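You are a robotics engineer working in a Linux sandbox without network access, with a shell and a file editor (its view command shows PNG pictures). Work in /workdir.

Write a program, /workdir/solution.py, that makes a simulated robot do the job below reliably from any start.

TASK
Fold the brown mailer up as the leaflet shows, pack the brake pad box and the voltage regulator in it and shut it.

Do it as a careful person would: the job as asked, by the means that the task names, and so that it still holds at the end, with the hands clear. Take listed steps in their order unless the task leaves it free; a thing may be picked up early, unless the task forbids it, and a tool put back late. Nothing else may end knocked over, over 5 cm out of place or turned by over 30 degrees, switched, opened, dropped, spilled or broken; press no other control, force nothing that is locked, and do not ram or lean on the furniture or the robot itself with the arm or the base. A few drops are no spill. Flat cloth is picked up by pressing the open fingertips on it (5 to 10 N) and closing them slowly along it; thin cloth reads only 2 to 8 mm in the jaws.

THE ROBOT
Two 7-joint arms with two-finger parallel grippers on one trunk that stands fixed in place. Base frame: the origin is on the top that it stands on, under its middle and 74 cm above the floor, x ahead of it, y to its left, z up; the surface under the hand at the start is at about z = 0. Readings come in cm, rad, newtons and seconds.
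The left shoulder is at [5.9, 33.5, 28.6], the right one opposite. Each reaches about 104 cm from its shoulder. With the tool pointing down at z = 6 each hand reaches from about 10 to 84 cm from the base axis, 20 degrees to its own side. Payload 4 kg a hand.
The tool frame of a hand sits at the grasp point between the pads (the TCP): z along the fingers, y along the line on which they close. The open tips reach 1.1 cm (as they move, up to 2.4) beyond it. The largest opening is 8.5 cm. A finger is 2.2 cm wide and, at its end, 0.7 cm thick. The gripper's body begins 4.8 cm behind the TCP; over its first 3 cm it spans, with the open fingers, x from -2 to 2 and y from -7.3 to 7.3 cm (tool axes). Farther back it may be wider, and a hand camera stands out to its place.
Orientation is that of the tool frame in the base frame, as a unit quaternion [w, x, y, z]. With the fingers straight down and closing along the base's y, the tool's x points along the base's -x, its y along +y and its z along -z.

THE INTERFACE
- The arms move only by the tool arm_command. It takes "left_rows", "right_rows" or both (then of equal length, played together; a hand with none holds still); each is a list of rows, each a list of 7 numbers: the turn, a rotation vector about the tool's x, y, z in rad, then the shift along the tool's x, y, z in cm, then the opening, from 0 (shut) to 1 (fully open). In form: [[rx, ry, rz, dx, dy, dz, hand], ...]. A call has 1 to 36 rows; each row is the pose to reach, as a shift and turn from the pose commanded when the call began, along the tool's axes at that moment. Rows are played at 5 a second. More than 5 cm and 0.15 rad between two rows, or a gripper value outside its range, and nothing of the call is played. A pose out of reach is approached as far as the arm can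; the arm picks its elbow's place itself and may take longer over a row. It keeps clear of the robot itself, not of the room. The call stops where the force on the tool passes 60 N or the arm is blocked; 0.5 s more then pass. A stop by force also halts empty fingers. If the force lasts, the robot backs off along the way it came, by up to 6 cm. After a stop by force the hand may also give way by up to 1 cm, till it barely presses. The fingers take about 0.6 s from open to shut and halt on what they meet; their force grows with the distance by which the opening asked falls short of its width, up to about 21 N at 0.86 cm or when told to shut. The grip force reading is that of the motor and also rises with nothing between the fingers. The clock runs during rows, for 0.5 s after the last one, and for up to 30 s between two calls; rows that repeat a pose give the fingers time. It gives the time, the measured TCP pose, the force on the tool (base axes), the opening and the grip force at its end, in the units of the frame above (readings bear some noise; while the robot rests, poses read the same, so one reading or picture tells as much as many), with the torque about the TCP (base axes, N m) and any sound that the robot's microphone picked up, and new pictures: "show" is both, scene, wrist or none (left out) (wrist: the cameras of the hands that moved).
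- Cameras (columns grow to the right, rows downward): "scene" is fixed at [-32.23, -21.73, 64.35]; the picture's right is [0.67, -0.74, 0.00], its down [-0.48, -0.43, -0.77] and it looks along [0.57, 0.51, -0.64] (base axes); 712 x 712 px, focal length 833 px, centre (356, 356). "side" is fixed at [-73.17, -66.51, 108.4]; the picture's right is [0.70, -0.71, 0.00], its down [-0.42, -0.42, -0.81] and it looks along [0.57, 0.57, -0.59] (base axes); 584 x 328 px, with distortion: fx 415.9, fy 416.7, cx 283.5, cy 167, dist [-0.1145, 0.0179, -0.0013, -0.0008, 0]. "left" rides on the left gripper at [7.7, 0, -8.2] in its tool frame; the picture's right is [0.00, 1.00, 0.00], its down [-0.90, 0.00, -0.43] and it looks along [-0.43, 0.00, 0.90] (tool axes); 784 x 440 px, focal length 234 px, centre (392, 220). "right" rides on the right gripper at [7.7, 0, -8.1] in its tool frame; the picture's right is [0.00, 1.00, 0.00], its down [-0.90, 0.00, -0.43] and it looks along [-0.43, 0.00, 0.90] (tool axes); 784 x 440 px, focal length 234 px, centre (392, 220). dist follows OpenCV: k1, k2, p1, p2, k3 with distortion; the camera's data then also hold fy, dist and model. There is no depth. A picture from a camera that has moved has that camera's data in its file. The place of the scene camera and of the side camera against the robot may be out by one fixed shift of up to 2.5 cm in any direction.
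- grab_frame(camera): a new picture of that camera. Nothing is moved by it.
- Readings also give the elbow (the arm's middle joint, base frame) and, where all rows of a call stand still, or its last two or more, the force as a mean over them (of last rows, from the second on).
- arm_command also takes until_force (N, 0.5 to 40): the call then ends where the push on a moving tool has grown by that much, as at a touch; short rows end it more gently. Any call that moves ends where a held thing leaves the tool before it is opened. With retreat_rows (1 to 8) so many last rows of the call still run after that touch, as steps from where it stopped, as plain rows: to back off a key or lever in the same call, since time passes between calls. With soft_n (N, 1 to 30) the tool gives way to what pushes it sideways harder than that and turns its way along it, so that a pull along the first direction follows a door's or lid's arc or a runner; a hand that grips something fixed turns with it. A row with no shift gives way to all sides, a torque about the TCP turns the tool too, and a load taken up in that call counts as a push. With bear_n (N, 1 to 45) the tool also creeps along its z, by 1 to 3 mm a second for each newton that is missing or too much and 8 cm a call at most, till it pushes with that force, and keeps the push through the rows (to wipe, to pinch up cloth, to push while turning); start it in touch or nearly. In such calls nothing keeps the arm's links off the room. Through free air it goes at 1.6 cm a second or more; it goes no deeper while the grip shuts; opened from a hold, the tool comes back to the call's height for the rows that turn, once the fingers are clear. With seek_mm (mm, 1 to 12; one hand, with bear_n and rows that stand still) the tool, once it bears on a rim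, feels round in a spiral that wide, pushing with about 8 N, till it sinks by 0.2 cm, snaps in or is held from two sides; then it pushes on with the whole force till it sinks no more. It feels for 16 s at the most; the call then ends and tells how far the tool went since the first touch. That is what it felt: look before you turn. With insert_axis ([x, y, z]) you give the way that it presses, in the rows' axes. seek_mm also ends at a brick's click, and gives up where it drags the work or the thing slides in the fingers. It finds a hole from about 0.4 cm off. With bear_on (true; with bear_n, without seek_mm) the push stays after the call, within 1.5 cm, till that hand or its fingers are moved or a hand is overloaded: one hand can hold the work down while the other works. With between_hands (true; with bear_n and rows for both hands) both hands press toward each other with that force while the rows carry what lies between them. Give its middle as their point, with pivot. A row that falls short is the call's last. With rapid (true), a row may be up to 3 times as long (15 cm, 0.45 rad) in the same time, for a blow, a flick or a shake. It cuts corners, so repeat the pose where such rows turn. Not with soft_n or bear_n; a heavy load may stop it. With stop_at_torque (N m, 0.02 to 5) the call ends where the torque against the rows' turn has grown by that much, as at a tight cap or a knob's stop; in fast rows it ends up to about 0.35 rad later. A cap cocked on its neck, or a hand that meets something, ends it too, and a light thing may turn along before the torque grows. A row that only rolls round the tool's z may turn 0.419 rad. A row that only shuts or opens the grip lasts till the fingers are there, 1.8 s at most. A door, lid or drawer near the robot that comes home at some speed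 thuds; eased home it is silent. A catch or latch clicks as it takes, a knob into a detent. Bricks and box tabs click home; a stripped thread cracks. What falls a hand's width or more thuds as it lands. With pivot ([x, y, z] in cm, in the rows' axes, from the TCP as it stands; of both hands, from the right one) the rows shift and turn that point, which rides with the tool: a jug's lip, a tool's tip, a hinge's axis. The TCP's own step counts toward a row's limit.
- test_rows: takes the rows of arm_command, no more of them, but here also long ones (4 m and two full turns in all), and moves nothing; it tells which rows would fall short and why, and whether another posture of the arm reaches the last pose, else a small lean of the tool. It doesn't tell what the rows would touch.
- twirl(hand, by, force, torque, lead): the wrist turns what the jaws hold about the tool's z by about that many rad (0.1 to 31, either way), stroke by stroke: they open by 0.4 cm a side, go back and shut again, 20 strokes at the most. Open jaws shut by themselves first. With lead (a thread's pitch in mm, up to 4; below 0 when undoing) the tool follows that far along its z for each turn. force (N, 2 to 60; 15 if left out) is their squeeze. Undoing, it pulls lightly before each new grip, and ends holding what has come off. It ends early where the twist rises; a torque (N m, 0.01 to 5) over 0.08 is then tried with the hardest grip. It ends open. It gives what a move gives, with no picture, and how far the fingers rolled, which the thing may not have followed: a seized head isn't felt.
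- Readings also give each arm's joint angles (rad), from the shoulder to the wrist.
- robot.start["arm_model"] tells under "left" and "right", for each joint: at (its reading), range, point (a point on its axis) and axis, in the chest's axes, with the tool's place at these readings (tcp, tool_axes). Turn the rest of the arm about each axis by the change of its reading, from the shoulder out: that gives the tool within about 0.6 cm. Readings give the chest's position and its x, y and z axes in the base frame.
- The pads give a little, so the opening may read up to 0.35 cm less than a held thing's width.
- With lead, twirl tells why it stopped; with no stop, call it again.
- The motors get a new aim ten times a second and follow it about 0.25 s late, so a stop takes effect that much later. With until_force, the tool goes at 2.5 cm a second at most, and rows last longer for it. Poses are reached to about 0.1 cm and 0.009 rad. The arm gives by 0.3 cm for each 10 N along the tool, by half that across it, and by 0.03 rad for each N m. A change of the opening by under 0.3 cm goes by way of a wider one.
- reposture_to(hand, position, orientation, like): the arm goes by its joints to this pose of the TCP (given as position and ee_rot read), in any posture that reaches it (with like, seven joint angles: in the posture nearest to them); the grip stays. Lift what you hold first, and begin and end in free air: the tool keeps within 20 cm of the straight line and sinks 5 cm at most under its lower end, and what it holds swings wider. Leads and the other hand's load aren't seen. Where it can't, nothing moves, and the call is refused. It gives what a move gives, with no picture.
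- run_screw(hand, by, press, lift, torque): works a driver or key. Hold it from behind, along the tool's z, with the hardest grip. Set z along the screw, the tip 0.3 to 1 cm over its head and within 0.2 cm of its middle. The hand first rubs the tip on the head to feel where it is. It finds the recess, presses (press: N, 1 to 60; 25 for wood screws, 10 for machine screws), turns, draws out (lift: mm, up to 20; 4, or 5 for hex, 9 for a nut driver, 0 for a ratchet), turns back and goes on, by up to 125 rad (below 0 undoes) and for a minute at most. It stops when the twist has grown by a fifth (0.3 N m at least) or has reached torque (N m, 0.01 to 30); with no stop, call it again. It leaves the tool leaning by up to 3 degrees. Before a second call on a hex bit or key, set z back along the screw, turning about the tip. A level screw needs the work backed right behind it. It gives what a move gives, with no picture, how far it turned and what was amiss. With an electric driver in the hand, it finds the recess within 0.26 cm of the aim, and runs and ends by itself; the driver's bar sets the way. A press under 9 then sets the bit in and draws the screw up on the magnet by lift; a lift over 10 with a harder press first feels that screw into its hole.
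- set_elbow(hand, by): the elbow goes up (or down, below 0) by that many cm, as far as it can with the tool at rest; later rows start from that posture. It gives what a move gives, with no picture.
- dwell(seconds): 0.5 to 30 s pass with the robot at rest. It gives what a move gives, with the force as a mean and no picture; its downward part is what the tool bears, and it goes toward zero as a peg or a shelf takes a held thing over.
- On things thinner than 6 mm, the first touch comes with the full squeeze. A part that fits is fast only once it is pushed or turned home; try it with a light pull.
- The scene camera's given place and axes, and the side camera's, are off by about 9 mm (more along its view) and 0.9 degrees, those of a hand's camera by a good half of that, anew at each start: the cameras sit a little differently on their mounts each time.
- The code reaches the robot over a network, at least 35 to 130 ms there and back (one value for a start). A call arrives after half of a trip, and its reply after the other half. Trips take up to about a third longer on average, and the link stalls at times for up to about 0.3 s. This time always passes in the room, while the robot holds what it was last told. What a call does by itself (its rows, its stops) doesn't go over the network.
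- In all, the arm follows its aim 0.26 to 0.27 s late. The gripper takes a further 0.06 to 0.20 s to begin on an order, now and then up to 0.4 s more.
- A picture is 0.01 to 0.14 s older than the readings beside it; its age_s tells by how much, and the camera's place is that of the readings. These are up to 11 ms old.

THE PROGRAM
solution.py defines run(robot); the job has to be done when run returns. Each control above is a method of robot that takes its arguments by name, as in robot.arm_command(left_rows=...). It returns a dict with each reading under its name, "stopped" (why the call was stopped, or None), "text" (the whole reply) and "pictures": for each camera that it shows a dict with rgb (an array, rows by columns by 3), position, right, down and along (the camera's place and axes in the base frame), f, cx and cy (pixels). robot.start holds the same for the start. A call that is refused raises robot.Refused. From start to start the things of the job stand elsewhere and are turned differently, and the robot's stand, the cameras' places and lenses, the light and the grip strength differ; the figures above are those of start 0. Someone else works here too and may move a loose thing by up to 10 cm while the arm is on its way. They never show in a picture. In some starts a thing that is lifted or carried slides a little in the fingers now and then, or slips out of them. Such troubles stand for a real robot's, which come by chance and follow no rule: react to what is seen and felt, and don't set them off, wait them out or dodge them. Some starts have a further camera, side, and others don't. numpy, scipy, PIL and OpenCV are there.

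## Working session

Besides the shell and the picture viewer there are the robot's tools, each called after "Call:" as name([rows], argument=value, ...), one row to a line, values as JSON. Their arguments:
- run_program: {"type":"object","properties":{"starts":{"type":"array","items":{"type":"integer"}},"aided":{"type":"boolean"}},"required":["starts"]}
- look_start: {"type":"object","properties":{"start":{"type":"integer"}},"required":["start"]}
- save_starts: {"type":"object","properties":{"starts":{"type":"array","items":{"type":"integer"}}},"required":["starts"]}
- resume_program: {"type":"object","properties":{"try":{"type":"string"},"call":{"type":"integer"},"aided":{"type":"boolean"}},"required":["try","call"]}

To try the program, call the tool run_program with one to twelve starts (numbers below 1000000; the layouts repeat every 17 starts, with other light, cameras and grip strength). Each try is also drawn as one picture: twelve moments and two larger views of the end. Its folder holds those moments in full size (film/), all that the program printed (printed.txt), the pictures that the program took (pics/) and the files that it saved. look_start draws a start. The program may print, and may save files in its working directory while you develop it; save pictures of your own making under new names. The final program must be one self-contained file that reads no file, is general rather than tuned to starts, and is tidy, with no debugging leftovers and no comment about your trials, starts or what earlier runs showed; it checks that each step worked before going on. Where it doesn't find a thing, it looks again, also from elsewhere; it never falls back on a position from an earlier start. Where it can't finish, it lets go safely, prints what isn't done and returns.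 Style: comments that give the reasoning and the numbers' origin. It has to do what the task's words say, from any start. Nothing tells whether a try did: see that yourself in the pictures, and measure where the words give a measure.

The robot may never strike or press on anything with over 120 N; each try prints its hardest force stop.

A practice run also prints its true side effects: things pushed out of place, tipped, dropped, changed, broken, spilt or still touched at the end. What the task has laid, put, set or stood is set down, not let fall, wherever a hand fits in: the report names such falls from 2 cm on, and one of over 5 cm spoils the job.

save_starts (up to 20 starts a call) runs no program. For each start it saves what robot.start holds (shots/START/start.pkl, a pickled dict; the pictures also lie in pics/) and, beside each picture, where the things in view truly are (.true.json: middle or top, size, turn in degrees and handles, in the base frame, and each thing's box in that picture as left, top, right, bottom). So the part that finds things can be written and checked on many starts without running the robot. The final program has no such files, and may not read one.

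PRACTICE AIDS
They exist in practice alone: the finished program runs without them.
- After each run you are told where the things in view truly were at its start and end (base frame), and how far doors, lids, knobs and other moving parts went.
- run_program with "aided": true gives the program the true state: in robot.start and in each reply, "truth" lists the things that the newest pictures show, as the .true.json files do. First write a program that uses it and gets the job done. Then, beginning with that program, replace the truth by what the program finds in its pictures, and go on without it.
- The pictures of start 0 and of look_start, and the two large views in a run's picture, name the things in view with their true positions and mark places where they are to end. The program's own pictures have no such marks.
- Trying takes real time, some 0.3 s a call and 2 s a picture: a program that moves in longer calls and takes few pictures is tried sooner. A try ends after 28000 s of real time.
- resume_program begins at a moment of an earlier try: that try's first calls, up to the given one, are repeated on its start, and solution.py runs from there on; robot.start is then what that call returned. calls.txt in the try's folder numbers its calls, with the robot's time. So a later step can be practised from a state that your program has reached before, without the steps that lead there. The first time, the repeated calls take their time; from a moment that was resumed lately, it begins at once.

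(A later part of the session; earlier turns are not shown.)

```bash
cd /workdir/dev && cat sight.py
```

```text
# ---------------------------------------------------------------------------------------------------------------
# The mailer. Its own frame has the origin under the middle of its floor, x toward the lid and y to the left.
# All sizes are measured on the flat blank, in cm.

CARD = 0.3
MID = CARD / 2
HALF_X, HALF_Y = 5.15, 8.82
WALL, LID, TUCK = 6.3, 9.96, 5.65
EAR_Y, WING_Y = 8.48, 7.7
SIDE_FLAP = 12.98
SIDE = {"left": 1, "right": -1}
ITEM_HEIGHT = 1.8
PITCH = 0.125


def cut_pattern():
    """The panels as (name, parent, outline). The crease to the parent runs from the last corner to the first."""
    def whole(half):
        return [(x, -y) for x, y in half] + half[::-1]

    def across(half):
        return half + [(-x, y) for x, y in half[::-1]]

    top, rim = HALF_X + WALL, HALF_X + WALL + LID
    ear = [(11.2, EAR_Y), (11.1, 10.7), (9.65, 13.18), (5.45, 13.18), (5.45, EAR_Y)]
    wing = [(20.75, WING_Y), (18.85, 13.04), (16, 13.04), (14.2, 11.8), (12.7, 10.25), (12, 8.9), (11.75, WING_Y)]
    panels = [("floor", None, whole([(-HALF_X, HALF_Y), (HALF_X, HALF_Y)])),
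              ("front wall", "floor", whole([(-HALF_X, EAR_Y), (-top, EAR_Y), (-top, 1.1), (-10.5, 0.5)])),
              ("back wall", "floor", whole([(HALF_X, EAR_Y), (top, EAR_Y)])),
              ("lid", "back wall", whole([(top, WING_Y), (rim, WING_Y)])),
              ("tuck", "lid", whole([(rim, 7.2), (25.35, 7.2), (26.45, 6.6), (rim + TUCK, 5.45)]))]
    for name, side in SIDE.items():
        for part, parent, outline in (("front ear", "front wall", [(-x, y) for x, y in ear]),
                                      ("back ear", "back wall", ear),
                                      ("outer wall", "floor", across([(5.3, HALF_Y), (5.3, 15.12)])),
                                      ("wall top", name + " outer wall", across([(4.85, 15.12), (4.85, 15.8)])),
                                      ("inner wall", name + " wall top", across([(4.85, 15.8), (4.55, 21.8)])),
                                      ("wing", "lid", wing)):
            panels.append((f"{name} {part}", parent, [(x, side * y) for x, y in outline]))
    return panels


class Panel:
    """One rigid piece of the blank, with points along its outline and the outward direction at each."""

    def __init__(self, parent, outline, all_outlines):
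        self.parent = parent
        self.corners = np.array([(x, y, MID) for x, y in outline])
        middle = self.corners.mean(0)
        ends = np.roll(self.corners, -1, 0)
        winding = np.sign(np.cross(self.corners - middle, ends - middle)[:, 2].sum())
        self.axis = winding * unit(self.corners[0] - self.corners[-1])
        samples = [(a + t * (b - a), winding * np.cross(unit(b - a), EZ)) for a, b in zip(self.corners, ends)
                   for t in np.linspace(0, 1, int(np.linalg.norm(b - a) / 0.6) + 2)[1:-1]]
        self.rim, self.outward = map(np.array, zip(*samples))
        self.crease = np.array([any(cv2.pointPolygonTest(np.float32(o), (x, y), False) > 0 for o in all_outlines)
                                for x, y, _ in self.rim + 0.02 * self.outward])
        self.within = (self.rim + 0.3 * (middle - self.rim))[::4]


PANELS = {name: Panel(parent, outline, [p[2] for p in cut_pattern()]) for name, parent, outline in cut_pattern()}
CREASES = list(PANELS)[1:]


def panel_frames(state):
    """Where each panel is, as (turn, shift) from the flat blank. `state` has x, y, yaw and an angle per crease."""
    frames = {"floor": (turn(EZ, state["yaw"]), vec(state["x"], state["y"], 0))}
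    for name, panel in PANELS.items():
        if panel.parent:
            R, t = frames[panel.parent]
            turned = R @ turn(panel.axis, state[name])
            frames[name] = turned, t + (R - turned) @ panel.corners[0]
    return frames


# ---------------------------------------------------------------------------------------------------------------
# Seeing.

def ramp(a, low, high):
    return np.clip((a - low) / (high - low), 0, 1)


def sample(image, pixels):
    """The image at pixels (..., 2), zero outside it."""
    return ndimage.map_coordinates(image, [pixels[..., 1], pixels[..., 0]], order=1)


class Camera:
    """What is learnt about a camera: how it is off its stated place (shift, turn), and the table's colour in it."""

    def __init__(self, shift, twist):
        self.doubt = np.repeat([shift, twist], 3)
        self.error = np.zeros(6)
        self.table = None


class View:
    """One picture, with the colours taken relative to the grey table so that the camera's cast drops out."""

    def __init__(self, picture, camera, balls):
        self.camera, self.f = camera, picture["f"]
        self.centre = vec(picture["cx"], picture["cy"]) - 0.5
        self.eye = np.array(picture["position"], float)
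        self.axes = np.array([picture[k] for k in ("right", "down", "along")], float)
        rgb = np.asarray(picture["rgb"], np.float32) + 4
        self.open = np.ones(rgb.shape[:2], np.float32)
        self.hide(balls)
        if camera.table is None:
            camera.table = self.table_colour(rgb)
        r, g, b = np.moveaxis(rgb / camera.table, 2, 0)
        self.light, self.tint = g, r - b
        r, g, b = (np.log(cv2.GaussianBlur(c, (0, 0), 0.8)) for c in (r, g, b))
        # As logarithms, kraft card has red over blue near 0.65, and green midway between them. In red print,
        # even where glare makes it pink, green is as low as blue.
        self.red = ramp(r + b - 2 * g, 0.18, 0.35) * ramp(r - g, 0.15, 0.3) * self.open
        self.card = ramp(r - b, 0.25, 0.45) * (1 - self.red) * ramp(self.light, 0.12, 0.2)
        self.grey = 1 - ramp(np.maximum(abs(r - b), abs(r - g)), 0.25, 0.4)

    def table_colour(self, rgb):
        """The table is the least warm of the large surfaces before the robot."""
        pixels = self.project(grid((-5, 40), (-25, 70), 0.5, 0))
        shown = sample(self.open, pixels) > 0.99
        colours = np.column_stack([sample(cv2.blur(rgb[..., k], (3, 3)), pixels)[shown] for k in range(3)])
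        colours = colours[colours[:, 1] > 0.5 * np.median(colours[:, 1])]
        warmth = np.log(colours[:, 0] / colours[:, 2])
        return np.median(colours[abs(warmth - np.percentile(warmth, 20)) < 0.08], 0)

    def hide(self, balls):
        """Blank out the robot."""
        for ball in balls:
            ray = ball[:3] - self.eye
            if ray @ self.axes[2] > ball[3]:
                u = unit(np.cross(ray, self.axes[1]))
                ring = [cos(a) * u + sin(a) * np.cross(unit(ray), u) for a in range(0, 360, 45)]
                outline = self.project(ball[:3] + (1.1 * ball[3] + 0.4) * np.array(ring))
                cv2.fillConvexPoly(self.open, np.int32(outline), 0)

    def project(self, points):
        error = self.camera.error
        local = ((points - self.eye) @ self.axes.T - error[:3]) @ Rot.from_rotvec(error[3:]).as_matrix()
        return self.centre + self.f * local[..., :2] / np.maximum(local[..., 2:], 0.5)

    def relative(self, hand, local):
        """Put the view into the frame in which the hand, now at the pose `hand`, has the pose `local`."""
        R = local.R @ hand.R.T
        self.eye, self.axes = local.p + R @ (self.eye - hand.p), self.axes @ R.T
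        return self

    def plan(self, image, points):
        """The image as it lies on the given points, zero where the robot hides them."""
        return sample(image * self.open, self.project(points))

    def cover(self, frames):
        """The pixels that the mailer would fill."""
        mask = np.zeros(self.open.shape, np.float32)
        for name, (R, t) in frames.items():
            cv2.fillPoly(mask, [np.int32(8 * self.project(PANELS[name].corners @ R.T + t))], 1, shift=3)
        return mask

    def outline(self, frames):
        """Points of the mailer's silhouette: {panel: flat points}, and their pixels and normals in the picture."""
        mask, flat, pixels, normals = self.cover(frames), {}, [], []
        for name, (R, t) in frames.items():
            panel = PANELS[name]
            ray = R.T @ (self.eye - t) - panel.rim
            along = np.cross(EZ, panel.outward)
            aside = np.cross(along, ray) * np.sign(ray[:, 2:])
            aside /= np.linalg.norm(aside, axis=1, keepdims=True) + 1e-9
            # A cut edge is dark, so the brown ends with the face that looks at the camera; a crease is round.
            points = panel.rim + MID * np.where(panel.crease[:, None], aside, np.sign(ray[:, 2:]) * EZ)
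            here, ahead, out = (self.project(p @ R.T + t) for p in (points, points + 0.2 * along, points + 0.2 * aside))
            normal = (ahead - here) @ [[0, 1], [-1, 0]]
            normal *= (np.sign(((out - here) * normal).sum(1)) / (np.linalg.norm(normal, axis=1) + 1e-9))[:, None]
            shown = np.all([sample(mask, out + k * normal) < 0.5 for k in (1, 3, 5)]
                           + [sample(self.open, here + k * normal) > 0.99 for k in (-4, 4)], 0)
            flat[name] = points[shown]
            pixels.append(here[shown])
            normals.append(normal[shown])
        return flat, np.vstack(pixels), np.vstack(normals)

    def card_edge(self, pixels, normals, reach):
        """How far along each normal the card ends, within `reach` pixels; NaN where it doesn't."""
        offsets = np.arange(-reach - 3, reach + 3.1, 0.5)
        line = pixels[:, None] + offsets[:, None] * normals[:, None]
        step = ndimage.correlate1d(sample(self.card, line), np.r_[np.ones(6), 0, -np.ones(6)] / 6, 1, mode="nearest")
        step *= ndimage.minimum_filter1d(sample(self.open, line), 13, 1) > 0.99
        best = np.argmax((step - 0.3 * abs(offsets) / reach)[:, 6:-6], 1) + 6
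        near = abs(offsets - offsets[best, None]) <= 2
        fall = np.maximum(0, -np.gradient(sample(self.tint, line), axis=1)) ** 2 * near + 1e-12 * near
        return np.where(step[np.arange(len(best)), best] > 0.5, fall @ offsets / fall.sum(1), np.nan)


def grid(xs, ys, pitch, z):
    x, y = np.meshgrid(np.arange(*xs, pitch), np.arange(*ys, pitch), indexing="ij")
    return np.dstack([x, y, np.full(x.shape, z)])


def search_place(views, state, reach, swing):
    """The state moved to where, within `reach` (x, y) and `swing` degrees, it is brown inside and not around."""
    frames, pitch = panel_frames(state), max(max(reach) / 18, 0.6)
    origin = vec(state["x"], state["y"], 0)
    shifts = grid(*((-r, r) for r in reach), pitch, 0).reshape(-1, 1, 3)
    yaws = np.arange(-swing, swing + 1, 4 * pitch)
    inner = np.vstack([PANELS[n].within @ R.T + t for n, (R, t) in frames.items()])
    ring = np.vstack([(PANELS[n].rim + 1.5 * PANELS[n].outward)[::3] @ R.T + t for n, (R, t) in frames.items()])
    score = np.zeros((len(yaws), len(shifts)))
    for view in views:
        vote = (2 * view.card - 1) * view.open
        outer = ring[sample(view.cover(frames), view.project(ring)) < 0.5]
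        for k, yaw in enumerate(yaws):
            for points, sign in ((inner, 1), (outer, -1)):
                score[k] += sign * sample(vote, view.project((points - origin) @ turn(EZ, yaw).T + origin + shifts)).mean(1)
    k, j = np.unravel_index(score.argmax(), score.shape)
    return dict(state, x=origin[0] + shifts[j, 0, 0], y=origin[1] + shifts[j, 0, 1], yaw=state["yaw"] + yaws[k])


def search_angles(views, state, ranges):
    """Set each crease in `ranges` to the angle that covers the most card and the least else; ties keep the old."""
    def score(name, angle):
        frames = panel_frames({**state, name: angle})
        area = sum((view.cover(frames) * vote).sum() for view, vote in zip(views, votes))
        return area / len(views) - 0.02 * abs(angle - expected[name])

    expected, middle = state, vec(state["x"], state["y"], 3)
    votes = [(2 * v.card - 1) * v.open * (np.linalg.norm(v.eye - middle) / v.f) ** 2 for v in views]
    for name in 2 * list(ranges):
        angles = [state[name], *np.arange(*ranges[name], 6.0)]
        state = {**state, name: max(angles, key=lambda angle: score(name, angle))}
    return state


def fit_outline(views, state, doubt, cameras=()):
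    """Fit the entries named in `doubt`, and the cameras' errors, to the card's edges by robust least squares.

    Gives the new state and the share of the visible outline that was found where that state has it."""
    def unpack(numbers):
        for k, camera in enumerate(cameras):
            camera.error = numbers[len(doubt) + 6 * k:][:6]
        return {**state, **dict(zip(doubt, numbers))}

    def positions(numbers):
        frames = panel_frames(unpack(numbers))
        return np.concatenate([(v.project(np.vstack([flat[n] @ R.T + t for n, (R, t) in frames.items()])) * normals).sum(1)
                               for v, (flat, _, normals) in zip(views, outlines)])

    numbers = prior = np.concatenate([[state[k] for k in doubt]] + [c.error for c in cameras])
    scale = np.concatenate([list(doubt.values())] + [c.doubt for c in cameras])
    for reach in (20, 14, 9, 6, 4, 3, 3):
        outlines = [view.outline(panel_frames(unpack(numbers))) for view in views]
        miss = np.concatenate([v.card_edge(pixels, normals, reach) for v, (_, pixels, normals) in zip(views, outlines)])
        found, miss = ~np.isnan(miss), np.nan_to_num(miss)
        now = positions(numbers)
        J = np.column_stack([(positions(numbers + 1e-3 * d) - now) * 1e3 for d in np.diag(scale)])
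        change = np.zeros(len(numbers))
        for spread in reach * vec(0.5, 0.3, 0.2):
            # Neighbouring points share their errors, so each counts for a quarter.
            weight = 0.25 * found / (spread ** 2 + (miss - J @ change) ** 2)
            change = np.linalg.solve(J.T * weight @ J + np.eye(len(numbers)), J.T @ (weight * miss) + (prior - numbers) / scale)
        numbers = numbers + change * scale
    return unpack(numbers), (found & (abs(miss) < 2)).sum() / max(len(miss), 40)


def rectangle(start, end, half_width, yaw):
    """A turned rectangle as an averaging kernel, and each cell's distance from its long axis."""
    cells = grid((-6.5, 6.51), (-6.5, 6.51), PITCH, 0)
    u, v, _ = np.moveaxis(cells @ turn(EZ, yaw), 2, 0)
    inside = ramp(np.min([u - start, end - u, half_width - abs(v)], 0), -PITCH / 2, PITCH / 2)
    return inside / inside.sum(), v


def mean_under(image, kernel):
    return cv2.filter2D(image, -1, np.float32(kernel), borderType=cv2.BORDER_CONSTANT)


def brake_box_match(view, points):
    """Its top is half red and half white, and neither lies around it."""
    red = view.plan(view.red, points)
    printed = np.maximum(red, view.plan(ramp(view.light, 1.2, 1.45) * (1 - view.card), points))

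    def match(yaw):
        top, wider = rectangle(-4.25, 4.25, 2.4, yaw)[0], rectangle(-5.25, 5.25, 3.4, yaw)[0]
        return mean_under(printed, 2.3 * (top - wider)) * ramp(mean_under(red, top), 0.1, 0.22)
    return match


def regulator_match(view, points):
    """Its six fins are bright stripes 0.8 cm apart, and its black connector sticks out at one end."""
    shade = np.log(sample(view.light, view.project(points)) + 0.15)
    stripes = np.clip((shade - cv2.GaussianBlur(shade, (0, 0), 0.4 / PITCH)) / 0.12, -1, 1)
    stripes *= view.plan(1 - view.red, points)
    dark = view.plan((1 - ramp(view.light, 0.4, 0.8)) * (1 - view.red), points)
    bright = view.plan(ramp(view.light, 1.05, 1.25), points)

    def match(yaw):
        body, across = rectangle(-2.75, 2.75, 2.4, yaw)
        fins = np.hypot(*(mean_under(stripes, 1.6 * body * wave(across / 0.8 * 360)) for wave in (sin, cos)))
        # Where the metal glints, the grooves shine too and the body is one bright patch.
        glint = mean_under(bright, 2 * (rectangle(-2.75, 2.75, 2.2, yaw)[0] - rectangle(-3.75, 3.75, 3.2, yaw)[0]))
        connector = mean_under(dark, rectangle(2.75, 4.05, 1, yaw)[0])
        return 0.7 * fins + connector * (0.3 * fins + 0.4 * np.maximum(glint, 0))
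    return match


def find_item(views, matcher, around, reach):
    """The best match of an item's top within `reach` of a point: (score, Place)."""
    def best(view, around, reach, yaws):
        points = grid(*((c - reach - 6, c + reach + 6) for c in around[:2]), PITCH, ITEM_HEIGHT)
        match = matcher(view, points)
        score, cell, yaw = max((score.max(), score.argmax(), yaw) for yaw in yaws for score in [match(yaw)])
        return score, Place(*points.reshape(-1, 3)[cell, :2], yaw), view

    _, place, view = max((best(v, around, reach, range(0, 360, 10)) for v in views), key=lambda found: found[0])
    return best(view, place.o, 1, place.yaw + np.arange(-7, 8))[:2]


def clutter(views, points):
    """Which points show something other than the grey table, by the views that are nearest to them."""
    weights = [v.plan(v.open, points) * (30 / np.linalg.norm(points - v.eye, axis=-1)) ** 8 for v in views]
    other = [sample(1 - v.grey * ramp(v.light, 0.25, 0.4), v.project(points)) for v in views]
    return np.sum(np.multiply(weights, other), 0) > 0.6 * np.sum(weights, 0)


def find_stand(views, y):
    """A stand-up card like the leaflet, within 20 cm of `y`: its foot, where the table turns white for 42 cm.

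    Gives (score, Place), with the Place's x pointing into the card. What no view shows counts neither way."""
    def best(yaw):
        points = Place(40, y, yaw)(grid((-14, 14), (-41, 41), 0.2, 0))
        white = np.max([v.plan(ramp(v.light, 1.1, 1.4) * v.grey, points) for v in views], 0)
        shown = np.max([v.plan(v.open, points) for v in views], 0)
        rise = mean_under(white, np.repeat([[-1 / 6], [1 / 3], [0]], [12, 3, 10], 0))
        score = mean_under(rise - 0.15 * shown, np.full((1, 210), 1 / 210))[:, 105:-105]
        return score.max(), Place(*points[:, 105:-105].reshape(-1, 3)[score.argmax(), :2], yaw)

    return max(map(best, range(-14, 15)), key=lambda found: found[0])
```

Call:
run_program(starts=[2,19,36,33,34,35,37,38,39,40,41,42], aided=true)

```text
start 2: the program ran to its end; ended at 632 s after 258 calls; force stops 0; side effects: none; picture: runs/059_start2/film.png
truly, at the start (base frame, cm): brown mailer middle [16.2, 53.8, 0.2], turned -85.0 degrees; brake pad box middle [30.5, 28.6, 0.9], turned 98.0 degrees; brown mailer inside top [16.6, 53.8, 0.3], turned -85.0 degrees; voltage regulator middle [29.0, 73.3, 0.9], turned 155.0 degrees; blue plug middle [23.2, 4.9, 0.7], turned -90.0 degrees; blue plug middle [23.2, 10.1, 0.7], turned -90.0 degrees; wiring chart middle [42.4, -22.0, 13.3], turned -90.0 degrees; red plug middle [23.2, 13.4, 0.7], turned -90.0 degrees; brown mailer left inner wall middle [14.6, 72.6, 0.2], turned to -0.0 degrees (shut 90.0, open 0.0); brown mailer left wall top middle [14.9, 69.2, 0.2], turned to -0.0 degrees (shut 90.0, open 0.0); red plug middle [23.2, 18.6, 0.7], turned -90.0 degrees; brown mailer left front ear middle [7.2, 63.8, 0.2], turned to -0.0 degrees (shut 90.0,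 open 0.0); brown mailer left outer wall middle [15.2, 65.7, 0.2], turned to -0.0 degrees (shut 90.0, open 0.0); blue lead middle [11.5, 7.5, 0.3]; brown mailer left back ear middle [23.4, 65.2, 0.2], turned to 0.0 degrees (shut 90.0, open 0.0); red lead middle [11.4, 16.0, 0.3]
truly, at the end (base frame, cm): brown mailer middle [34.7, 33.1, 0.2], turned -84.0 degrees; brake pad box middle [31.3, 3.6, 0.9], turned -175.0 degrees; brown mailer inside top [35.1, 33.2, 0.3], turned -84.0 degrees; voltage regulator middle [38.6, 71.1, 0.9], turned 155.0 degrees; brown mailer right lid wing middle [44.7, 24.2, 10.6], turned to -7.6 degrees (shut 90.0, open 0.0); brown mailer left lid wing middle [42.2, 44.0, 10.8], turned to 0.2 degrees (shut 90.0, open 0.0); brown mailer right inner wall middle [36.8, 14.4, 0.2], turned to -0.0 degrees (shut 90.0, open 0.0); blue plug middle [23.2, 4.9, 0.7], turned -90.0 degrees; blue plug middle [23.2, 10.1, 0.7], turned -90.0 degrees; red plug middle [23.2, 13.4, 0.7], turned -90.0 degrees; brown mailer right wall top middle [36.4, 17.7, 0.2], turned to 0.5 degrees (shut 90.0, open 0.0); brown mailer tuck flap middle [46.6, 34.4, 17.8], turned to 3.6 degrees (shut 90.0, open 0.0); brown mailer right back ear middle [42.3, 23.3, 3.0], turned to -17.6 degrees (shut 90.0, open 0.0); red plug middle [23.1, 18.3, 0.7], turned -89.0 degrees; brown mailer left inner wall middle [32.7, 51.9, 0.2], turned to 0.0 degrees (shut 90.0, open 0.0); brown mailer right outer wall middle [36.0, 21.2, 0.2], turned to 0.0 degrees (shut 90.0, open 0.0)
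truly, parts that move: brown mailer left inner wall turns from 90 (shut) to 0 (open) degrees: -0 at the start, -0 to -0 on the way, 0 at the end; brown mailer left wall top turns from 90 (shut) to 0 (open) degrees: -0 at the start, -0 to 0.5 on the way, 0.5 at the end; brown mailer left front ear turns from 90 (shut) to 0 (open) degrees: -0 at the start, -0 to 0.2 on the way, 0.2 at the end; brown mailer left outer wall turns from 90 (shut) to 0 (open) degrees: -0 at the start, -0 to 0.1 on the way, -0 at the end; brown mailer left back ear turns from 90 (shut) to 0 (open) degrees: 0 at the start, -38.9 to 0.1 on the way, -17.6 at the end; brown mailer right lid wing turns from 90 (shut) to 0 (open) degrees: 0 at the start, -23.5 to 0.2 on the way, -7.6 at the end; brown mailer lid turns from 90 (shut) to 0 (open) degrees: -0 at the start, -40.2 to 10.5 on the way, -14.8 at the end; brown mailer right back ear turns from 90 (shut) to 0 (open) degrees: 0 at the start, -38.9 to 0.2 on the way, -17.6 at the end
Trying to set the brake pad box aside: the right arm does not reach its pose
Trying to fold up the front wall: the right arm does not reach its pose
Trying to fold up the front wall: the right arm does not reach its pose
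Trying to fold up the front wall: the right arm does not reach its pose
Not done: fold up the front wall; fold in the right front ear; fold in the right back ear; fold in the left front ear; fold in the left back ear; roll over the left side wall; roll over the right side wall; pack the brake pad box; pack the voltage regulator; shut the lid

start 19: the program ran to its end; ended at 639 s after 263 calls; force stops 0; side effects: none; picture: runs/059_start19/film.png
truly, at the start (base frame, cm): brown mailer middle [16.2, 53.8, 0.2], turned -85.0 degrees; brake pad box middle [30.5, 28.6, 0.9], turned 98.0 degrees; brown mailer inside top [16.6, 53.8, 0.3], turned -85.0 degrees; voltage regulator middle [29.0, 73.3, 0.9], turned 155.0 degrees; blue plug middle [23.2, 4.9, 0.7], turned -90.0 degrees; blue plug middle [23.2, 10.1, 0.7], turned -90.0 degrees; red plug middle [23.2, 13.4, 0.7], turned -90.0 degrees; wiring chart middle [42.4, -22.0, 13.3], turned -90.0 degrees; red plug middle [23.2, 18.6, 0.7], turned -90.0 degrees; brown mailer left inner wall middle [14.6, 72.6, 0.2], turned to -0.0 degrees (shut 90.0, open 0.0); brown mailer left wall top middle [14.9, 69.2, 0.2], turned to -0.0 degrees (shut 90.0, open 0.0); brown mailer left front ear middle [7.2, 63.8, 0.2], turned to -0.0 degrees (shut 90.0, open 0.0); brown mailer left outer wall middle [15.2, 65.7, 0.2], turned to -0.0 degrees (shut 90.0, open 0.0); blue lead middle [11.5, 7.5, 0.3]; brown mailer left back ear middle [23.4, 65.2, 0.2], turned to 0.0 degrees (shut 90.0, open 0.0); red lead middle [11.4, 16.0, 0.3]
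truly, at the end (base frame, cm): brown mailer middle [36.3, 30.3, 0.2], turned -88.0 degrees; brake pad box middle [31.3, 4.5, 0.9], turned -175.0 degrees; brown mailer inside top [36.7, 30.4, 0.3], turned -88.0 degrees; voltage regulator middle [39.1, 71.4, 0.9], turned 155.0 degrees; brown mailer right lid wing middle [45.9, 20.7, 10.5], turned to -8.6 degrees (shut 90.0, open 0.0); brown mailer tuck flap middle [48.7, 30.8, 17.7], turned to 4.6 degrees (shut 90.0, open 0.0); brown mailer right inner wall middle [37.0, 11.5, 0.2], turned to -0.0 degrees (shut 90.0, open 0.0); brown mailer right wall top middle [36.8, 14.9, 0.2], turned to 0.3 degrees (shut 90.0, open 0.0); blue plug middle [23.2, 10.1, 0.7], turned -90.0 degrees; blue plug middle [23.2, 4.9, 0.7], turned -90.0 degrees; brown mailer right back ear middle [43.2, 19.9, 2.9], turned to -18.3 degrees (shut 90.0, open 0.0); red plug middle [23.2, 13.4, 0.7], turned -90.0 degrees; brown mailer lid middle [45.2, 30.7, 10.7], turned to -14.6 degrees (shut 90.0, open 0.0); brown mailer right outer wall middle [36.7, 18.4, 0.2], turned to 0.0 degrees (shut 90.0, open 0.0); brown mailer right front ear middle [28.5, 19.3, 0.2], turned to 0.9 degrees (shut 90.0, open 0.0); red plug middle [23.2, 18.6, 0.7], turned -90.0 degrees
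truly, parts that move: brown mailer left inner wall turns from 90 (shut) to 0 (open) degrees: -0 at the start, -0 to -0 on the way, -0 at the end; brown mailer left wall top turns from 90 (shut) to 0 (open) degrees: -0 at the start, -0 to 0.5 on the way, 0.5 at the end; brown mailer left front ear turns from 90 (shut) to 0 (open) degrees: -0 at the start, -0 to 0.4 on the way, 0.4 at the end; brown mailer left outer wall turns from 90 (shut) to 0 (open) degrees: -0 at the start, -0 to 0.2 on the way, -0 at the end; brown mailer left back ear turns from 90 (shut) to 0 (open) degrees: 0 at the start, -40.1 to 0.4 on the way, -18.3 at the end; brown mailer right lid wing turns from 90 (shut) to 0 (open) degrees: 0 at the start, -25.6 to 0.2 on the way, -8.6 at the end; brown mailer lid turns from 90 (shut) to 0 (open) degrees: -0 at the start, -39.6 to 9.7 on the way, -14.6 at the end; brown mailer right back ear turns from 90 (shut) to 0 (open) degrees: 0 at the start, -40.1 to 0.2 on the way, -18.3 at the end
Trying to fold up the front wall: the right arm does not reach its pose
Trying to fold up the front wall: the right arm does not reach its pose
Trying to fold up the front wall: the right arm does not reach its pose
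Not done: fold up the front wall; fold in the right front ear; fold in the right back ear; fold in the left front ear; fold in the left back ear; roll over the left side wall; roll over the right side wall; pack the brake pad box; pack the voltage regulator; shut the lid

start 36: the program ran to its end; ended at 599 s after 253 calls; force stops 0; side effects: none; picture: runs/059_start36/film.png
truly, at the start (base frame, cm): brown mailer middle [16.2, 53.8, 0.2], turned -85.0 degrees; brake pad box middle [30.5, 28.6, 0.9], turned 98.0 degrees; brown mailer inside top [16.6, 53.8, 0.3], turned -85.0 degrees; voltage regulator middle [29.0, 73.3, 0.9], turned 155.0 degrees; blue plug middle [23.2, 4.9, 0.7], turned -90.0 degrees; brown mailer left inner wall middle [14.6, 72.6, 0.2], turned to -0.0 degrees (shut 90.0, open 0.0); blue plug middle [23.2, 10.1, 0.7], turned -90.0 degrees; red plug middle [23.2, 13.4, 0.7], turned -90.0 degrees; brown mailer left wall top middle [14.9, 69.2, 0.2], turned to -0.0 degrees (shut 90.0, open 0.0); wiring chart middle [42.4, -22.0, 13.3], turned -90.0 degrees; brown mailer left front ear middle [7.2, 63.8, 0.2], turned to -0.0 degrees (shut 90.0, open 0.0); brown mailer left outer wall middle [15.2, 65.7, 0.2], turned to -0.0 degrees (shut 90.0, open 0.0); red plug middle [23.2, 18.6, 0.7], turned -90.0 degrees; brown mailer left back ear middle [23.4, 65.2, 0.2], turned to 0.0 degrees (shut 90.0, open 0.0); blue lead middle [11.5, 7.5, 0.3]; brown mailer front wall middle [8.0, 53.1, 0.2], turned to 0.0 degrees (shut 90.0, open 0.0)
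truly, at the end (base frame, cm): brown mailer middle [36.3, 30.2, 0.2], turned -88.0 degrees; brake pad box middle [30.3, 3.5, 0.9], turned 30.0 degrees; brown mailer inside top [36.7, 30.2, 0.3], turned -88.0 degrees; voltage regulator middle [39.3, 71.2, 0.9], turned 155.0 degrees; brown mailer right lid wing middle [45.6, 20.5, 10.6], turned to -8.4 degrees (shut 90.0, open 0.0); brown mailer tuck flap middle [48.3, 30.5, 17.8], turned to 4.4 degrees (shut 90.0, open 0.0); brown mailer right inner wall middle [36.9, 11.3, 0.2], turned to -0.0 degrees (shut 90.0, open 0.0); brown mailer right wall top middle [36.8, 14.7, 0.2], turned to 0.4 degrees (shut 90.0, open 0.0); blue plug middle [23.2, 10.1, 0.7], turned -90.0 degrees; blue plug middle [23.2, 4.9, 0.7], turned -90.0 degrees; brown mailer right back ear middle [43.1, 19.8, 2.9], turned to -19.1 degrees (shut 90.0, open 0.0); red plug middle [23.2, 13.4, 0.7], turned -90.0 degrees; brown mailer lid middle [45.1, 30.5, 10.8], turned to -14.0 degrees (shut 90.0, open 0.0); brown mailer right outer wall middle [36.7, 18.2, 0.2], turned to 0.0 degrees (shut 90.0, open 0.0); brown mailer right front ear middle [28.5, 19.2, 0.2], turned to 0.8 degrees (shut 90.0, open 0.0); red plug middle [23.2, 18.6, 0.7], turned -90.0 degrees
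truly, parts that move: brown mailer left inner wall turns from 90 (shut) to 0 (open) degrees: -0 at the start, -0 to -0 on the way, 0 at the end; brown mailer left wall top turns from 90 (shut) to 0 (open) degrees: -0 at the start, -0 to 0.5 on the way, 0.5 at the end; brown mailer left front ear turns from 90 (shut) to 0 (open) degrees: -0 at the start, -0 to 0.3 on the way, 0.3 at the end; brown mailer left outer wall turns from 90 (shut) to 0 (open) degrees: -0 at the start, -0 to 0.2 on the way, -0 at the end; brown mailer left back ear turns from 90 (shut) to 0 (open) degrees: 0 at the start, -41.5 to 0.1 on the way, -19.1 at the end; brown mailer front wall turns from 90 (shut) to 0 (open) degrees: 0 at the start, 0 to 6.8 on the way, 0.5 at the end; brown mailer right lid wing turns from 90 (shut) to 0 (open) degrees: 0 at the start, -25 to 0.2 on the way, -8.4 at the end; brown mailer lid turns from 90 (shut) to 0 (open) degrees: -0 at the start, -38.3 to 11.2 on the way, -14 at the end
Trying to fold up the front wall: the right arm does not reach its pose
Trying to fold up the front wall: the right arm does not reach its pose
Trying to fold up the front wall: the right arm does not reach its pose
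Not done: fold up the front wall; fold in the right front ear; fold in the right back ear; fold in the left front ear; fold in the left back ear; roll over the left side wall; roll over the right side wall; pack the brake pad box; pack the voltage regulator; shut the lid

start 33: the program ran to its end; ended at 1477 s after 523 calls; force stops 0; side effects: none; picture: runs/059_start33/film.png
truly, at the start (base frame, cm): brown mailer middle [8.2, 15.8, 0.2], turned -76.0 degrees; brake pad box middle [27.3, -1.5, 0.9], turned 12.0 degrees; brown mailer inside top [8.6, 15.9, 0.3], turned -76.0 degrees; voltage regulator middle [22.3, 37.2, 0.9], turned -36.0 degrees; mailer leaflet middle [48.5, 21.8, 13.3], turned -87.0 degrees; brown mailer right lid wing middle [26.6, 10.1, 0.2], turned to 0.0 degrees (shut 90.0, open 0.0); red plug middle [23.2, -11.4, 0.7], turned -90.0 degrees; brown mailer right back ear middle [18.7, 7.4, 0.2], turned to 0.0 degrees (shut 90.0, open 0.0); brown mailer tuck flap middle [31.7, 21.7, 0.2], turned to -0.0 degrees (shut 90.0, open 0.0); brown mailer lid middle [24.1, 19.8, 0.2], turned to -0.0 degrees (shut 90.0, open 0.0); red plug middle [23.2, -16.6, 0.7], turned -90.0 degrees; brown mailer right inner wall middle [12.8, -2.5, 0.2], turned to -0.0 degrees (shut 90.0, open 0.0); brown mailer right wall top middle [12.0, 0.8, 0.2], turned to -0.0 degrees (shut 90.0, open 0.0); blue plug middle [23.2, -19.9, 0.7], turned -90.0 degrees; brown mailer back wall middle [16.3, 17.8, 0.2], turned to -0.0 degrees (shut 90.0, open 0.0); brown mailer right outer wall middle [11.1, 4.2, 0.2], turned to -0.0 degrees (shut 90.0, open 0.0)
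truly, at the end (base frame, cm): brown mailer middle [24.4, 19.0, 0.2], turned -89.0 degrees; brake pad box middle [24.9, 22.8, 1.2], turned 0.0 degrees; brown mailer inside top [24.8, 19.0, 0.3], turned -89.0 degrees; voltage regulator middle [25.5, 15.6, 1.2], turned 1.0 degrees; red plug middle [23.2, -11.4, 0.7], turned -90.0 degrees; red plug middle [23.2, -16.6, 0.7], turned -90.0 degrees; brown mailer right wall top middle [24.4, 10.5, 6.4], turned to 93.7 degrees (shut 90.0, open 0.0); brown mailer left wall top middle [24.3, 27.6, 6.4], turned to 93.3 degrees (shut 90.0, open 0.0); blue plug middle [23.2, -19.9, 0.7], turned -90.0 degrees; brown mailer right back ear middle [27.3, 10.5, 3.1], turned to 89.5 degrees (shut 90.0, open 0.0); blue plug middle [23.2, -25.1, 0.7], turned -90.0 degrees; brown mailer left back ear middle [27.1, 27.6, 3.1], turned to 89.5 degrees (shut 90.0, open 0.0); brown mailer right outer wall middle [24.5, 10.2, 3.3], turned to 89.6 degrees (shut 90.0, open 0.0); brown mailer left outer wall middle [24.3, 27.9, 3.3], turned to 89.6 degrees (shut 90.0, open 0.0); brown mailer left lid wing middle [24.4, 26.6, 3.9], turned to 93.7 degrees (shut 90.0, open 0.0); brown mailer right inner wall middle [24.4, 10.9, 3.3], turned to 85.7 degrees (shut 90.0, open 0.0)
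truly, parts that move: brown mailer right lid wing turns from 90 (shut) to 0 (open) degrees: 0 at the start, -0.2 to 172 on the way, 101.2 at the end; brown mailer right back ear turns from 90 (shut) to 0 (open) degrees: 0 at the start, -56.4 to 172 on the way, 89.5 at the end; brown mailer tuck flap turns from 90 (shut) to 0 (open) degrees: -0 at the start, -27.1 to 114.5 on the way, 88.2 at the end; brown mailer lid turns from 90 (shut) to 0 (open) degrees: -0 at the start, -46.7 to 91.5 on the way, 91.4 at the end; brown mailer right inner wall turns from 90 (shut) to 0 (open) degrees: -0 at the start, -0.1 to 101.1 on the way, 85.7 at the end; brown mailer right wall top turns from 90 (shut) to 0 (open) degrees: -0 at the start, -0 to 95.3 on the way, 93.7 at the end; brown mailer back wall turns from 90 (shut) to 0 (open) degrees: -0 at the start, -0.1 to 157.5 on the way, 91.2 at the end; brown mailer right outer wall turns from 90 (shut) to 0 (open) degrees: -0 at the start, -0 to 90.7 on the way, 89.6 at the end
Trying to fold up the back wall: stopped in row 14 (left hand): the held thing left the tool; the commanded pose is now the measured one
Trying to roll over the left side wall: the left side wall's tab did not click home
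Trying to roll over the left side wall: the left side wall's tab did not click home
The mailer is folded, packed and shut.

start 34: the program ran to its end; ended at 1190 s after 432 calls; force stops 0; side effects: none; picture: runs/059_start34/film.png
truly, at the start (base frame, cm): brown mailer middle [7.5, 16.0, 0.2], turned -75.0 degrees; brake pad box middle [31.9, 4.4, 0.9], turned 8.0 degrees; brown mailer inside top [7.9, 16.1, 0.3], turned -75.0 degrees; voltage regulator middle [26.4, 46.7, 0.9], turned -15.0 degrees; mailer leaflet middle [49.9, 19.5, 13.3], turned -88.0 degrees; brown mailer right lid wing middle [26.0, 10.5, 0.2], turned to 0.0 degrees (shut 90.0, open 0.0); red plug middle [23.2, -6.4, 0.7], turned -90.0 degrees; brown mailer tuck flap middle [30.9, 22.2, 0.2], turned to -0.0 degrees (shut 90.0, open 0.0); brown mailer right back ear middle [18.1, 7.7, 0.2], turned to 0.0 degrees (shut 90.0, open 0.0); red plug middle [23.2, -11.6, 0.7], turned -90.0 degrees; brown mailer lid middle [23.4, 20.2, 0.2], turned to -0.0 degrees (shut 90.0, open 0.0); blue plug middle [23.2, -14.9, 0.7], turned -90.0 degrees; brown mailer back wall middle [15.6, 18.1, 0.2], turned to -0.0 degrees (shut 90.0, open 0.0); brown mailer right inner wall middle [12.3, -2.2, 0.2], turned to -0.0 degrees (shut 90.0, open 0.0); brown mailer right wall top middle [11.5, 1.0, 0.2], turned to -0.0 degrees (shut 90.0, open 0.0); brown mailer right outer wall middle [10.6, 4.4, 0.2], turned to -0.0 degrees (shut 90.0, open 0.0)
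truly, at the end (base frame, cm): brown mailer middle [24.7, 18.9, 0.2], turned -90.0 degrees; brake pad box middle [25.0, 22.9, 1.2], turned -1.0 degrees; brown mailer inside top [25.1, 18.9, 0.3], turned -90.0 degrees; voltage regulator middle [25.6, 15.9, 1.2], turned 0.0 degrees; red plug middle [23.2, -11.6, 0.7], turned -90.0 degrees; red plug middle [23.2, -6.4, 0.7], turned -89.0 degrees; blue plug middle [23.2, -14.9, 0.7], turned -90.0 degrees; brown mailer right wall top middle [24.7, 10.4, 6.4], turned to 92.2 degrees (shut 90.0, open 0.0); brown mailer left wall top middle [24.8, 27.4, 6.4], turned to 93.5 degrees (shut 90.0, open 0.0); blue plug middle [23.2, -20.1, 0.7], turned -90.0 degrees; brown mailer right lid wing middle [24.5, 11.6, 5.1], turned to 101.4 degrees (shut 90.0, open 0.0); brown mailer right back ear middle [27.6, 10.4, 3.1], turned to 89.5 degrees (shut 90.0, open 0.0); brown mailer left lid wing middle [24.5, 26.1, 5.1], turned to 101.2 degrees (shut 90.0, open 0.0); brown mailer right outer wall middle [24.7, 10.0, 3.3], turned to 89.6 degrees (shut 90.0, open 0.0); brown mailer left back ear middle [27.6, 27.4, 3.1], turned to 89.5 degrees (shut 90.0, open 0.0); brown mailer left outer wall middle [24.8, 27.7, 3.3], turned to 89.6 degrees (shut 90.0, open 0.0)
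truly, parts that move: brown mailer right lid wing turns from 90 (shut) to 0 (open) degrees: 0 at the start, 0 to 172 on the way, 101.4 at the end; brown mailer tuck flap turns from 90 (shut) to 0 (open) degrees: -0 at the start, -28 to 112.4 on the way, 97.9 at the end; brown mailer right back ear turns from 90 (shut) to 0 (open) degrees: 0 at the start, -61.2 to 172 on the way, 89.5 at the end; brown mailer lid turns from 90 (shut) to 0 (open) degrees: -0 at the start, -47 to 79 on the way, 78.4 at the end; brown mailer back wall turns from 90 (shut) to 0 (open) degrees: -0 at the start, -0.1 to 159 on the way, 91.2 at the end; brown mailer right inner wall turns from 90 (shut) to 0 (open) degrees: -0 at the start, -0 to 109.1 on the way, 87.1 at the end; brown mailer right wall top turns from 90 (shut) to 0 (open) degrees: -0 at the start, -0 to 94.3 on the way, 92.2 at the end; brown mailer right outer wall turns from 90 (shut) to 0 (open) degrees: -0 at the start, -0 to 90.6 on the way, 89.6 at the end
The mailer is folded, packed and shut.

start 35: the program ran to its end; ended at 1166 s after 444 calls; force stops 0; side effects: none; picture: runs/059_start35/film.png
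truly, at the start (base frame, cm): brown mailer middle [14.2, 12.8, 0.2], turned -79.0 degrees; brake pad box middle [28.9, -4.5, 0.9], turned -26.0 degrees; brown mailer inside top [14.6, 12.8, 0.3], turned -79.0 degrees; voltage regulator middle [32.1, 38.9, 0.9], turned 150.0 degrees; brown mailer right lid wing middle [32.3, 6.0, 0.2], turned to 0.0 degrees (shut 90.0, open 0.0); mailer leaflet middle [51.7, 19.7, 13.3], turned -90.0 degrees; brown mailer right back ear middle [24.3, 3.7, 0.2], turned to 0.0 degrees (shut 90.0, open 0.0); brown mailer tuck flap middle [38.0, 17.3, 0.2], turned to -0.0 degrees (shut 90.0, open 0.0); brown mailer lid middle [30.4, 15.8, 0.2], turned to -0.0 degrees (shut 90.0, open 0.0); brown mailer back wall middle [22.4, 14.3, 0.2], turned to -0.0 degrees (shut 90.0, open 0.0); red plug middle [23.2, -11.4, 0.7], turned -90.0 degrees; brown mailer right outer wall middle [16.5, 1.0, 0.2], turned to -0.0 degrees (shut 90.0, open 0.0); brown mailer right wall top middle [17.1, -2.4, 0.2], turned to -0.0 degrees (shut 90.0, open 0.0); brown mailer right inner wall middle [17.8, -5.8, 0.2], turned to -0.0 degrees (shut 90.0, open 0.0); brown mailer left lid wing middle [28.5, 25.7, 0.2], turned to 0.0 degrees (shut 90.0, open 0.0); red plug middle [23.2, -16.6, 0.7], turned -90.0 degrees
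truly, at the end (base frame, cm): brown mailer middle [24.2, 19.0, 0.2], turned -90.0 degrees; brake pad box middle [24.3, 22.9, 1.2], turned 0.0 degrees; brown mailer inside top [24.6, 19.0, 0.3], turned -90.0 degrees; voltage regulator middle [24.4, 15.6, 1.2], turned 179.0 degrees; red plug middle [23.2, -11.4, 0.7], turned -90.0 degrees; red plug middle [23.2, -16.6, 0.7], turned -90.0 degrees; brown mailer right wall top middle [24.1, 10.5, 6.4], turned to 93.3 degrees (shut 90.0, open 0.0); blue plug middle [23.2, -19.9, 0.7], turned -90.0 degrees; brown mailer left wall top middle [24.2, 27.5, 6.4], turned to 94.1 degrees (shut 90.0, open 0.0); brown mailer right back ear middle [27.0, 10.5, 3.1], turned to 89.5 degrees (shut 90.0, open 0.0); blue plug middle [23.2, -25.1, 0.7], turned -90.0 degrees; brown mailer right outer wall middle [24.1, 10.2, 3.3], turned to 89.6 degrees (shut 90.0, open 0.0); brown mailer left back ear middle [27.1, 27.5, 3.1], turned to 89.5 degrees (shut 90.0, open 0.0); brown mailer left outer wall middle [24.2, 27.9, 3.3], turned to 89.6 degrees (shut 90.0, open 0.0); brown mailer right inner wall middle [24.1, 10.9, 3.3], turned to 86.0 degrees (shut 90.0, open 0.0); brown mailer right lid wing middle [24.3, 11.8, 4.0], turned to 101.3 degrees (shut 90.0, open 0.0)
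truly, parts that move: brown mailer right lid wing turns from 90 (shut) to 0 (open) degrees: 0 at the start, -1.1 to 172 on the way, 101.3 at the end; brown mailer right back ear turns from 90 (shut) to 0 (open) degrees: 0 at the start, -58.3 to 172 on the way, 89.5 at the end; brown mailer tuck flap turns from 90 (shut) to 0 (open) degrees: -0 at the start, -28.4 to 115.3 on the way, 88.2 at the end; brown mailer lid turns from 90 (shut) to 0 (open) degrees: -0 at the start, -45.9 to 91.5 on the way, 91.4 at the end; brown mailer back wall turns from 90 (shut) to 0 (open) degrees: -0 at the start, -0.1 to 158.1 on the way, 91.2 at the end; brown mailer right outer wall turns from 90 (shut) to 0 (open) degrees: -0 at the start, -0 to 90.7 on the way, 89.6 at the end; brown mailer right wall top turns from 90 (shut) to 0 (open) degrees: -0 at the start, -0 to 93.8 on the way, 93.3 at the end; brown mailer right inner wall turns from 90 (shut) to 0 (open) degrees: -0 at the start, -0 to 109.4 on the way, 86 at the end
The mailer is folded, packed and shut.

start 37: the program ran to its end; ended at 1083 s after 401 calls; force stops 0; side effects: none; picture: runs/059_start37/film.png
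truly, at the start (base frame, cm): brown mailer middle [14.1, 16.5, 0.2], turned -109.0 degrees; brake pad box middle [20.5, -4.3, 0.9], turned 72.0 degrees; brown mailer inside top [14.5, 16.4, 0.3], turned -109.0 degrees; voltage regulator middle [40.7, 39.0, 0.9], turned 47.0 degrees; mailer leaflet middle [53.5, 8.3, 13.3], turned -87.0 degrees; brown mailer tuck flap middle [37.0, 8.7, 0.2], turned to -0.0 degrees (shut 90.0, open 0.0); brown mailer right lid wing middle [26.4, 1.8, 0.2], turned to 0.0 degrees (shut 90.0, open 0.0); brown mailer lid middle [29.7, 11.2, 0.2], turned to -0.0 degrees (shut 90.0, open 0.0); red plug middle [23.2, -11.4, 0.7], turned -90.0 degrees; brown mailer right back ear middle [18.3, 3.7, 0.2], turned to 0.0 degrees (shut 90.0, open 0.0); brown mailer back wall middle [22.0, 13.8, 0.2], turned to -0.0 degrees (shut 90.0, open 0.0); brown mailer left lid wing middle [32.9, 20.7, 0.2], turned to 0.0 degrees (shut 90.0, open 0.0); red plug middle [23.2, -16.6, 0.7], turned -90.0 degrees; blue plug middle [23.2, -19.9, 0.7], turned -90.0 degrees; brown mailer left back ear middle [25.3, 24.1, 0.2], turned to 0.0 degrees (shut 90.0, open 0.0); brown mailer right outer wall middle [10.2, 5.2, 0.2], turned to -0.0 degrees (shut 90.0, open 0.0)
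truly, at the end (base frame, cm): brown mailer middle [24.1, 19.1, 0.2], turned -89.0 degrees; brake pad box middle [23.9, 22.9, 1.2], turned -178.0 degrees; brown mailer inside top [24.5, 19.1, 0.3], turned -89.0 degrees; voltage regulator middle [25.2, 15.7, 1.2], turned 0.0 degrees; red plug middle [23.2, -11.4, 0.7], turned -90.0 degrees; red plug middle [23.2, -16.6, 0.7], turned -90.0 degrees; brown mailer right wall top middle [24.3, 10.6, 6.4], turned to 92.9 degrees (shut 90.0, open 0.0); brown mailer left wall top middle [24.0, 27.6, 6.4], turned to 93.8 degrees (shut 90.0, open 0.0); blue plug middle [23.2, -19.9, 0.7], turned -90.0 degrees; mailer leaflet middle [53.5, 8.3, 13.3], turned -87.0 degrees; blue plug middle [23.2, -25.1, 0.7], turned -90.0 degrees; brown mailer right back ear middle [27.1, 10.6, 3.1], turned to 89.5 degrees (shut 90.0, open 0.0); brown mailer left back ear middle [26.8, 27.6, 3.1], turned to 89.5 degrees (shut 90.0, open 0.0); brown mailer right outer wall middle [24.3, 10.2, 3.3], turned to 89.6 degrees (shut 90.0, open 0.0); brown mailer left outer wall middle [24.0, 27.9, 3.3], turned to 89.6 degrees (shut 90.0, open 0.0); brown mailer right lid wing middle [24.4, 11.5, 3.9], turned to 93.5 degrees (shut 90.0, open 0.0)
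truly, parts that move: brown mailer tuck flap turns from 90 (shut) to 0 (open) degrees: -0 at the start, -27.9 to 115.3 on the way, 88.2 at the end; brown mailer right lid wing turns from 90 (shut) to 0 (open) degrees: 0 at the start, -0.3 to 172 on the way, 93.5 at the end; brown mailer lid turns from 90 (shut) to 0 (open) degrees: -0 at the start, -47.7 to 91.5 on the way, 91.4 at the end; brown mailer right back ear turns from 90 (shut) to 0 (open) degrees: 0 at the start, -65.4 to 172 on the way, 89.5 at the end; brown mailer back wall turns from 90 (shut) to 0 (open) degrees: -0 at the start, -0.1 to 160.5 on the way, 91.2 at the end; brown mailer left lid wing turns from 90 (shut) to 0 (open) degrees: 0 at the start, 0 to 172 on the way, 101 at the end; brown mailer left back ear turns from 90 (shut) to 0 (open) degrees: 0 at the start, -65.4 to 172 on the way, 89.5 at the end; brown mailer right outer wall turns from 90 (shut) to 0 (open) degrees: -0 at the start, -0 to 90.7 on the way, 89.6 at the end
The mailer is folded, packed and shut.

start 38: the program ran to its end; ended at 873 s after 309 calls; force stops 0; side effects: none; picture: runs/059_start38/film.png
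truly, at the start (base frame, cm): brown mailer middle [9.7, 16.7, 0.2], turned -92.0 degrees; brake pad box middle [33.2, -3.6, 0.9], turned -15.0 degrees; brown mailer inside top [10.1, 16.7, 0.3], turned -92.0 degrees; voltage regulator middle [19.3, 44.9, 0.9], turned 132.0 degrees; mailer leaflet middle [51.4, 15.0, 13.3], turned -85.0 degrees; brown mailer tuck flap middle [33.9, 16.0, 0.2], turned to -0.0 degrees (shut 90.0, open 0.0); brown mailer right lid wing middle [25.8, 6.2, 0.2], turned to 0.0 degrees (shut 90.0, open 0.0); brown mailer lid middle [26.1, 16.2, 0.2], turned to -0.0 degrees (shut 90.0, open 0.0); red plug middle [23.2, -6.4, 0.7], turned -90.0 degrees; brown mailer left lid wing middle [26.4, 26.2, 0.2], turned to 0.0 degrees (shut 90.0, open 0.0); brown mailer right back ear middle [17.5, 5.7, 0.2], turned to 0.0 degrees (shut 90.0, open 0.0); red plug middle [23.2, -11.6, 0.7], turned -90.0 degrees; brown mailer back wall middle [18.0, 16.4, 0.2], turned to -0.0 degrees (shut 90.0, open 0.0); blue plug middle [23.2, -14.9, 0.7], turned -90.0 degrees; brown mailer left back ear middle [18.2, 27.2, 0.2], turned to 0.0 degrees (shut 90.0, open 0.0); brown mailer right outer wall middle [9.3, 4.7, 0.2], turned to -0.0 degrees (shut 90.0, open 0.0)
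truly, at the end (base frame, cm): brown mailer middle [28.4, 17.4, 0.2], turned -90.0 degrees; brake pad box middle [32.6, -20.5, 0.9], turned 0.0 degrees; brown mailer inside top [28.8, 17.4, 0.3], turned -90.0 degrees; voltage regulator middle [35.1, -11.5, 0.9], turned 1.0 degrees; brown mailer right lid wing middle [40.2, 7.4, 8.5], turned to 0.1 degrees (shut 90.0, open 0.0); brown mailer left lid wing middle [40.2, 27.4, 8.5], turned to 0.1 degrees (shut 90.0, open 0.0); red plug middle [23.2, -11.6, 0.7], turned -90.0 degrees; red plug middle [23.2, -6.4, 0.7], turned -90.0 degrees; blue plug middle [23.2, -14.9, 0.7], turned -90.0 degrees; brown mailer right inner wall middle [28.4, -1.4, 0.2], turned to -0.0 degrees (shut 90.0, open 0.0); brown mailer tuck flap middle [42.8, 17.4, 15.8], turned to -4.5 degrees (shut 90.0, open 0.0); blue plug middle [23.2, -20.1, 0.7], turned -90.0 degrees; brown mailer right wall top middle [28.4, 2.0, 0.2], turned to -0.0 degrees (shut 90.0, open 0.0); brown mailer right back ear middle [34.7, 9.3, 3.7], turned to 99.3 degrees (shut 90.0, open 0.0); brown mailer left inner wall middle [28.4, 36.3, 0.2], turned to -0.0 degrees (shut 90.0, open 0.0); brown mailer right front ear middle [25.4, 9.4, 3.2], turned to 101.3 degrees (shut 90.0, open 0.0)
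truly, parts that move: brown mailer tuck flap turns from 90 (shut) to 0 (open) degrees: -0 at the start, -35.6 to 76.1 on the way, -4.5 at the end; brown mailer right lid wing turns from 90 (shut) to 0 (open) degrees: 0 at the start, 0 to 0.2 on the way, 0.1 at the end; brown mailer lid turns from 90 (shut) to 0 (open) degrees: -0 at the start, -0.9 to 85.3 on the way, 37.9 at the end; brown mailer left lid wing turns from 90 (shut) to 0 (open) degrees: 0 at the start, 0 to 0.2 on the way, 0.1 at the end; brown mailer right back ear turns from 90 (shut) to 0 (open) degrees: 0 at the start, 0 to 159.8 on the way, 99.3 at the end; brown mailer back wall turns from 90 (shut) to 0 (open) degrees: -0 at the start, -0.1 to 104.3 on the way, 34.7 at the end; brown mailer left back ear turns from 90 (shut) to 0 (open) degrees: 0 at the start, 0 to 0.1 on the way, 0.1 at the end; brown mailer right outer wall turns from 90 (shut) to 0 (open) degrees: -0 at the start, -0 to 1.3 on the way, 0 at the end
Trying to fold up the back wall: stopped in row 13 (left hand): the held thing left the tool; the commanded pose is now the measured one
Trying to fold in the right back ear: the right back ear did not fold
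Trying to fold in the right back ear: the right back ear did not fold
Trying to fold in the right back ear: the right back ear did not fold
Not done: fold in the right back ear; fold in the left front ear; fold in the left back ear; roll over the left side wall; roll over the right side wall; pack the brake pad box; pack the voltage regulator; shut the lid

start 39: the program ran to its end; ended at 1103 s after 398 calls; force stops 0; side effects: none; picture: runs/059_start39/film.png
truly, at the start (base frame, cm): brown mailer middle [5.5, 18.0, 0.2], turned -87.0 degrees; brake pad box middle [22.5, -6.2, 0.9], turned 5.0 degrees; brown mailer inside top [5.9, 18.0, 0.3], turned -87.0 degrees; voltage regulator middle [23.1, 37.2, 0.9], turned -102.0 degrees; mailer leaflet middle [51.0, 17.9, 13.3], turned -86.0 degrees; brown mailer right lid wing middle [22.4, 8.8, 0.2], turned to 0.0 degrees (shut 90.0, open 0.0); brown mailer tuck flap middle [29.7, 19.1, 0.2], turned to -0.0 degrees (shut 90.0, open 0.0); red plug middle [23.2, -11.4, 0.7], turned -90.0 degrees; brown mailer lid middle [22.0, 18.8, 0.2], turned to -0.0 degrees (shut 90.0, open 0.0); red plug middle [23.2, -16.6, 0.7], turned -90.0 degrees; brown mailer right back ear middle [14.2, 7.6, 0.2], turned to 0.0 degrees (shut 90.0, open 0.0); blue plug middle [23.2, -19.9, 0.7], turned -90.0 degrees; brown mailer back wall middle [13.9, 18.4, 0.2], turned to -0.0 degrees (shut 90.0, open 0.0); brown mailer left lid wing middle [21.5, 28.7, 0.2], turned to 0.0 degrees (shut 90.0, open 0.0); blue plug middle [23.2, -25.1, 0.7], turned -90.0 degrees; red lead middle [11.4, -14.0, 0.3]
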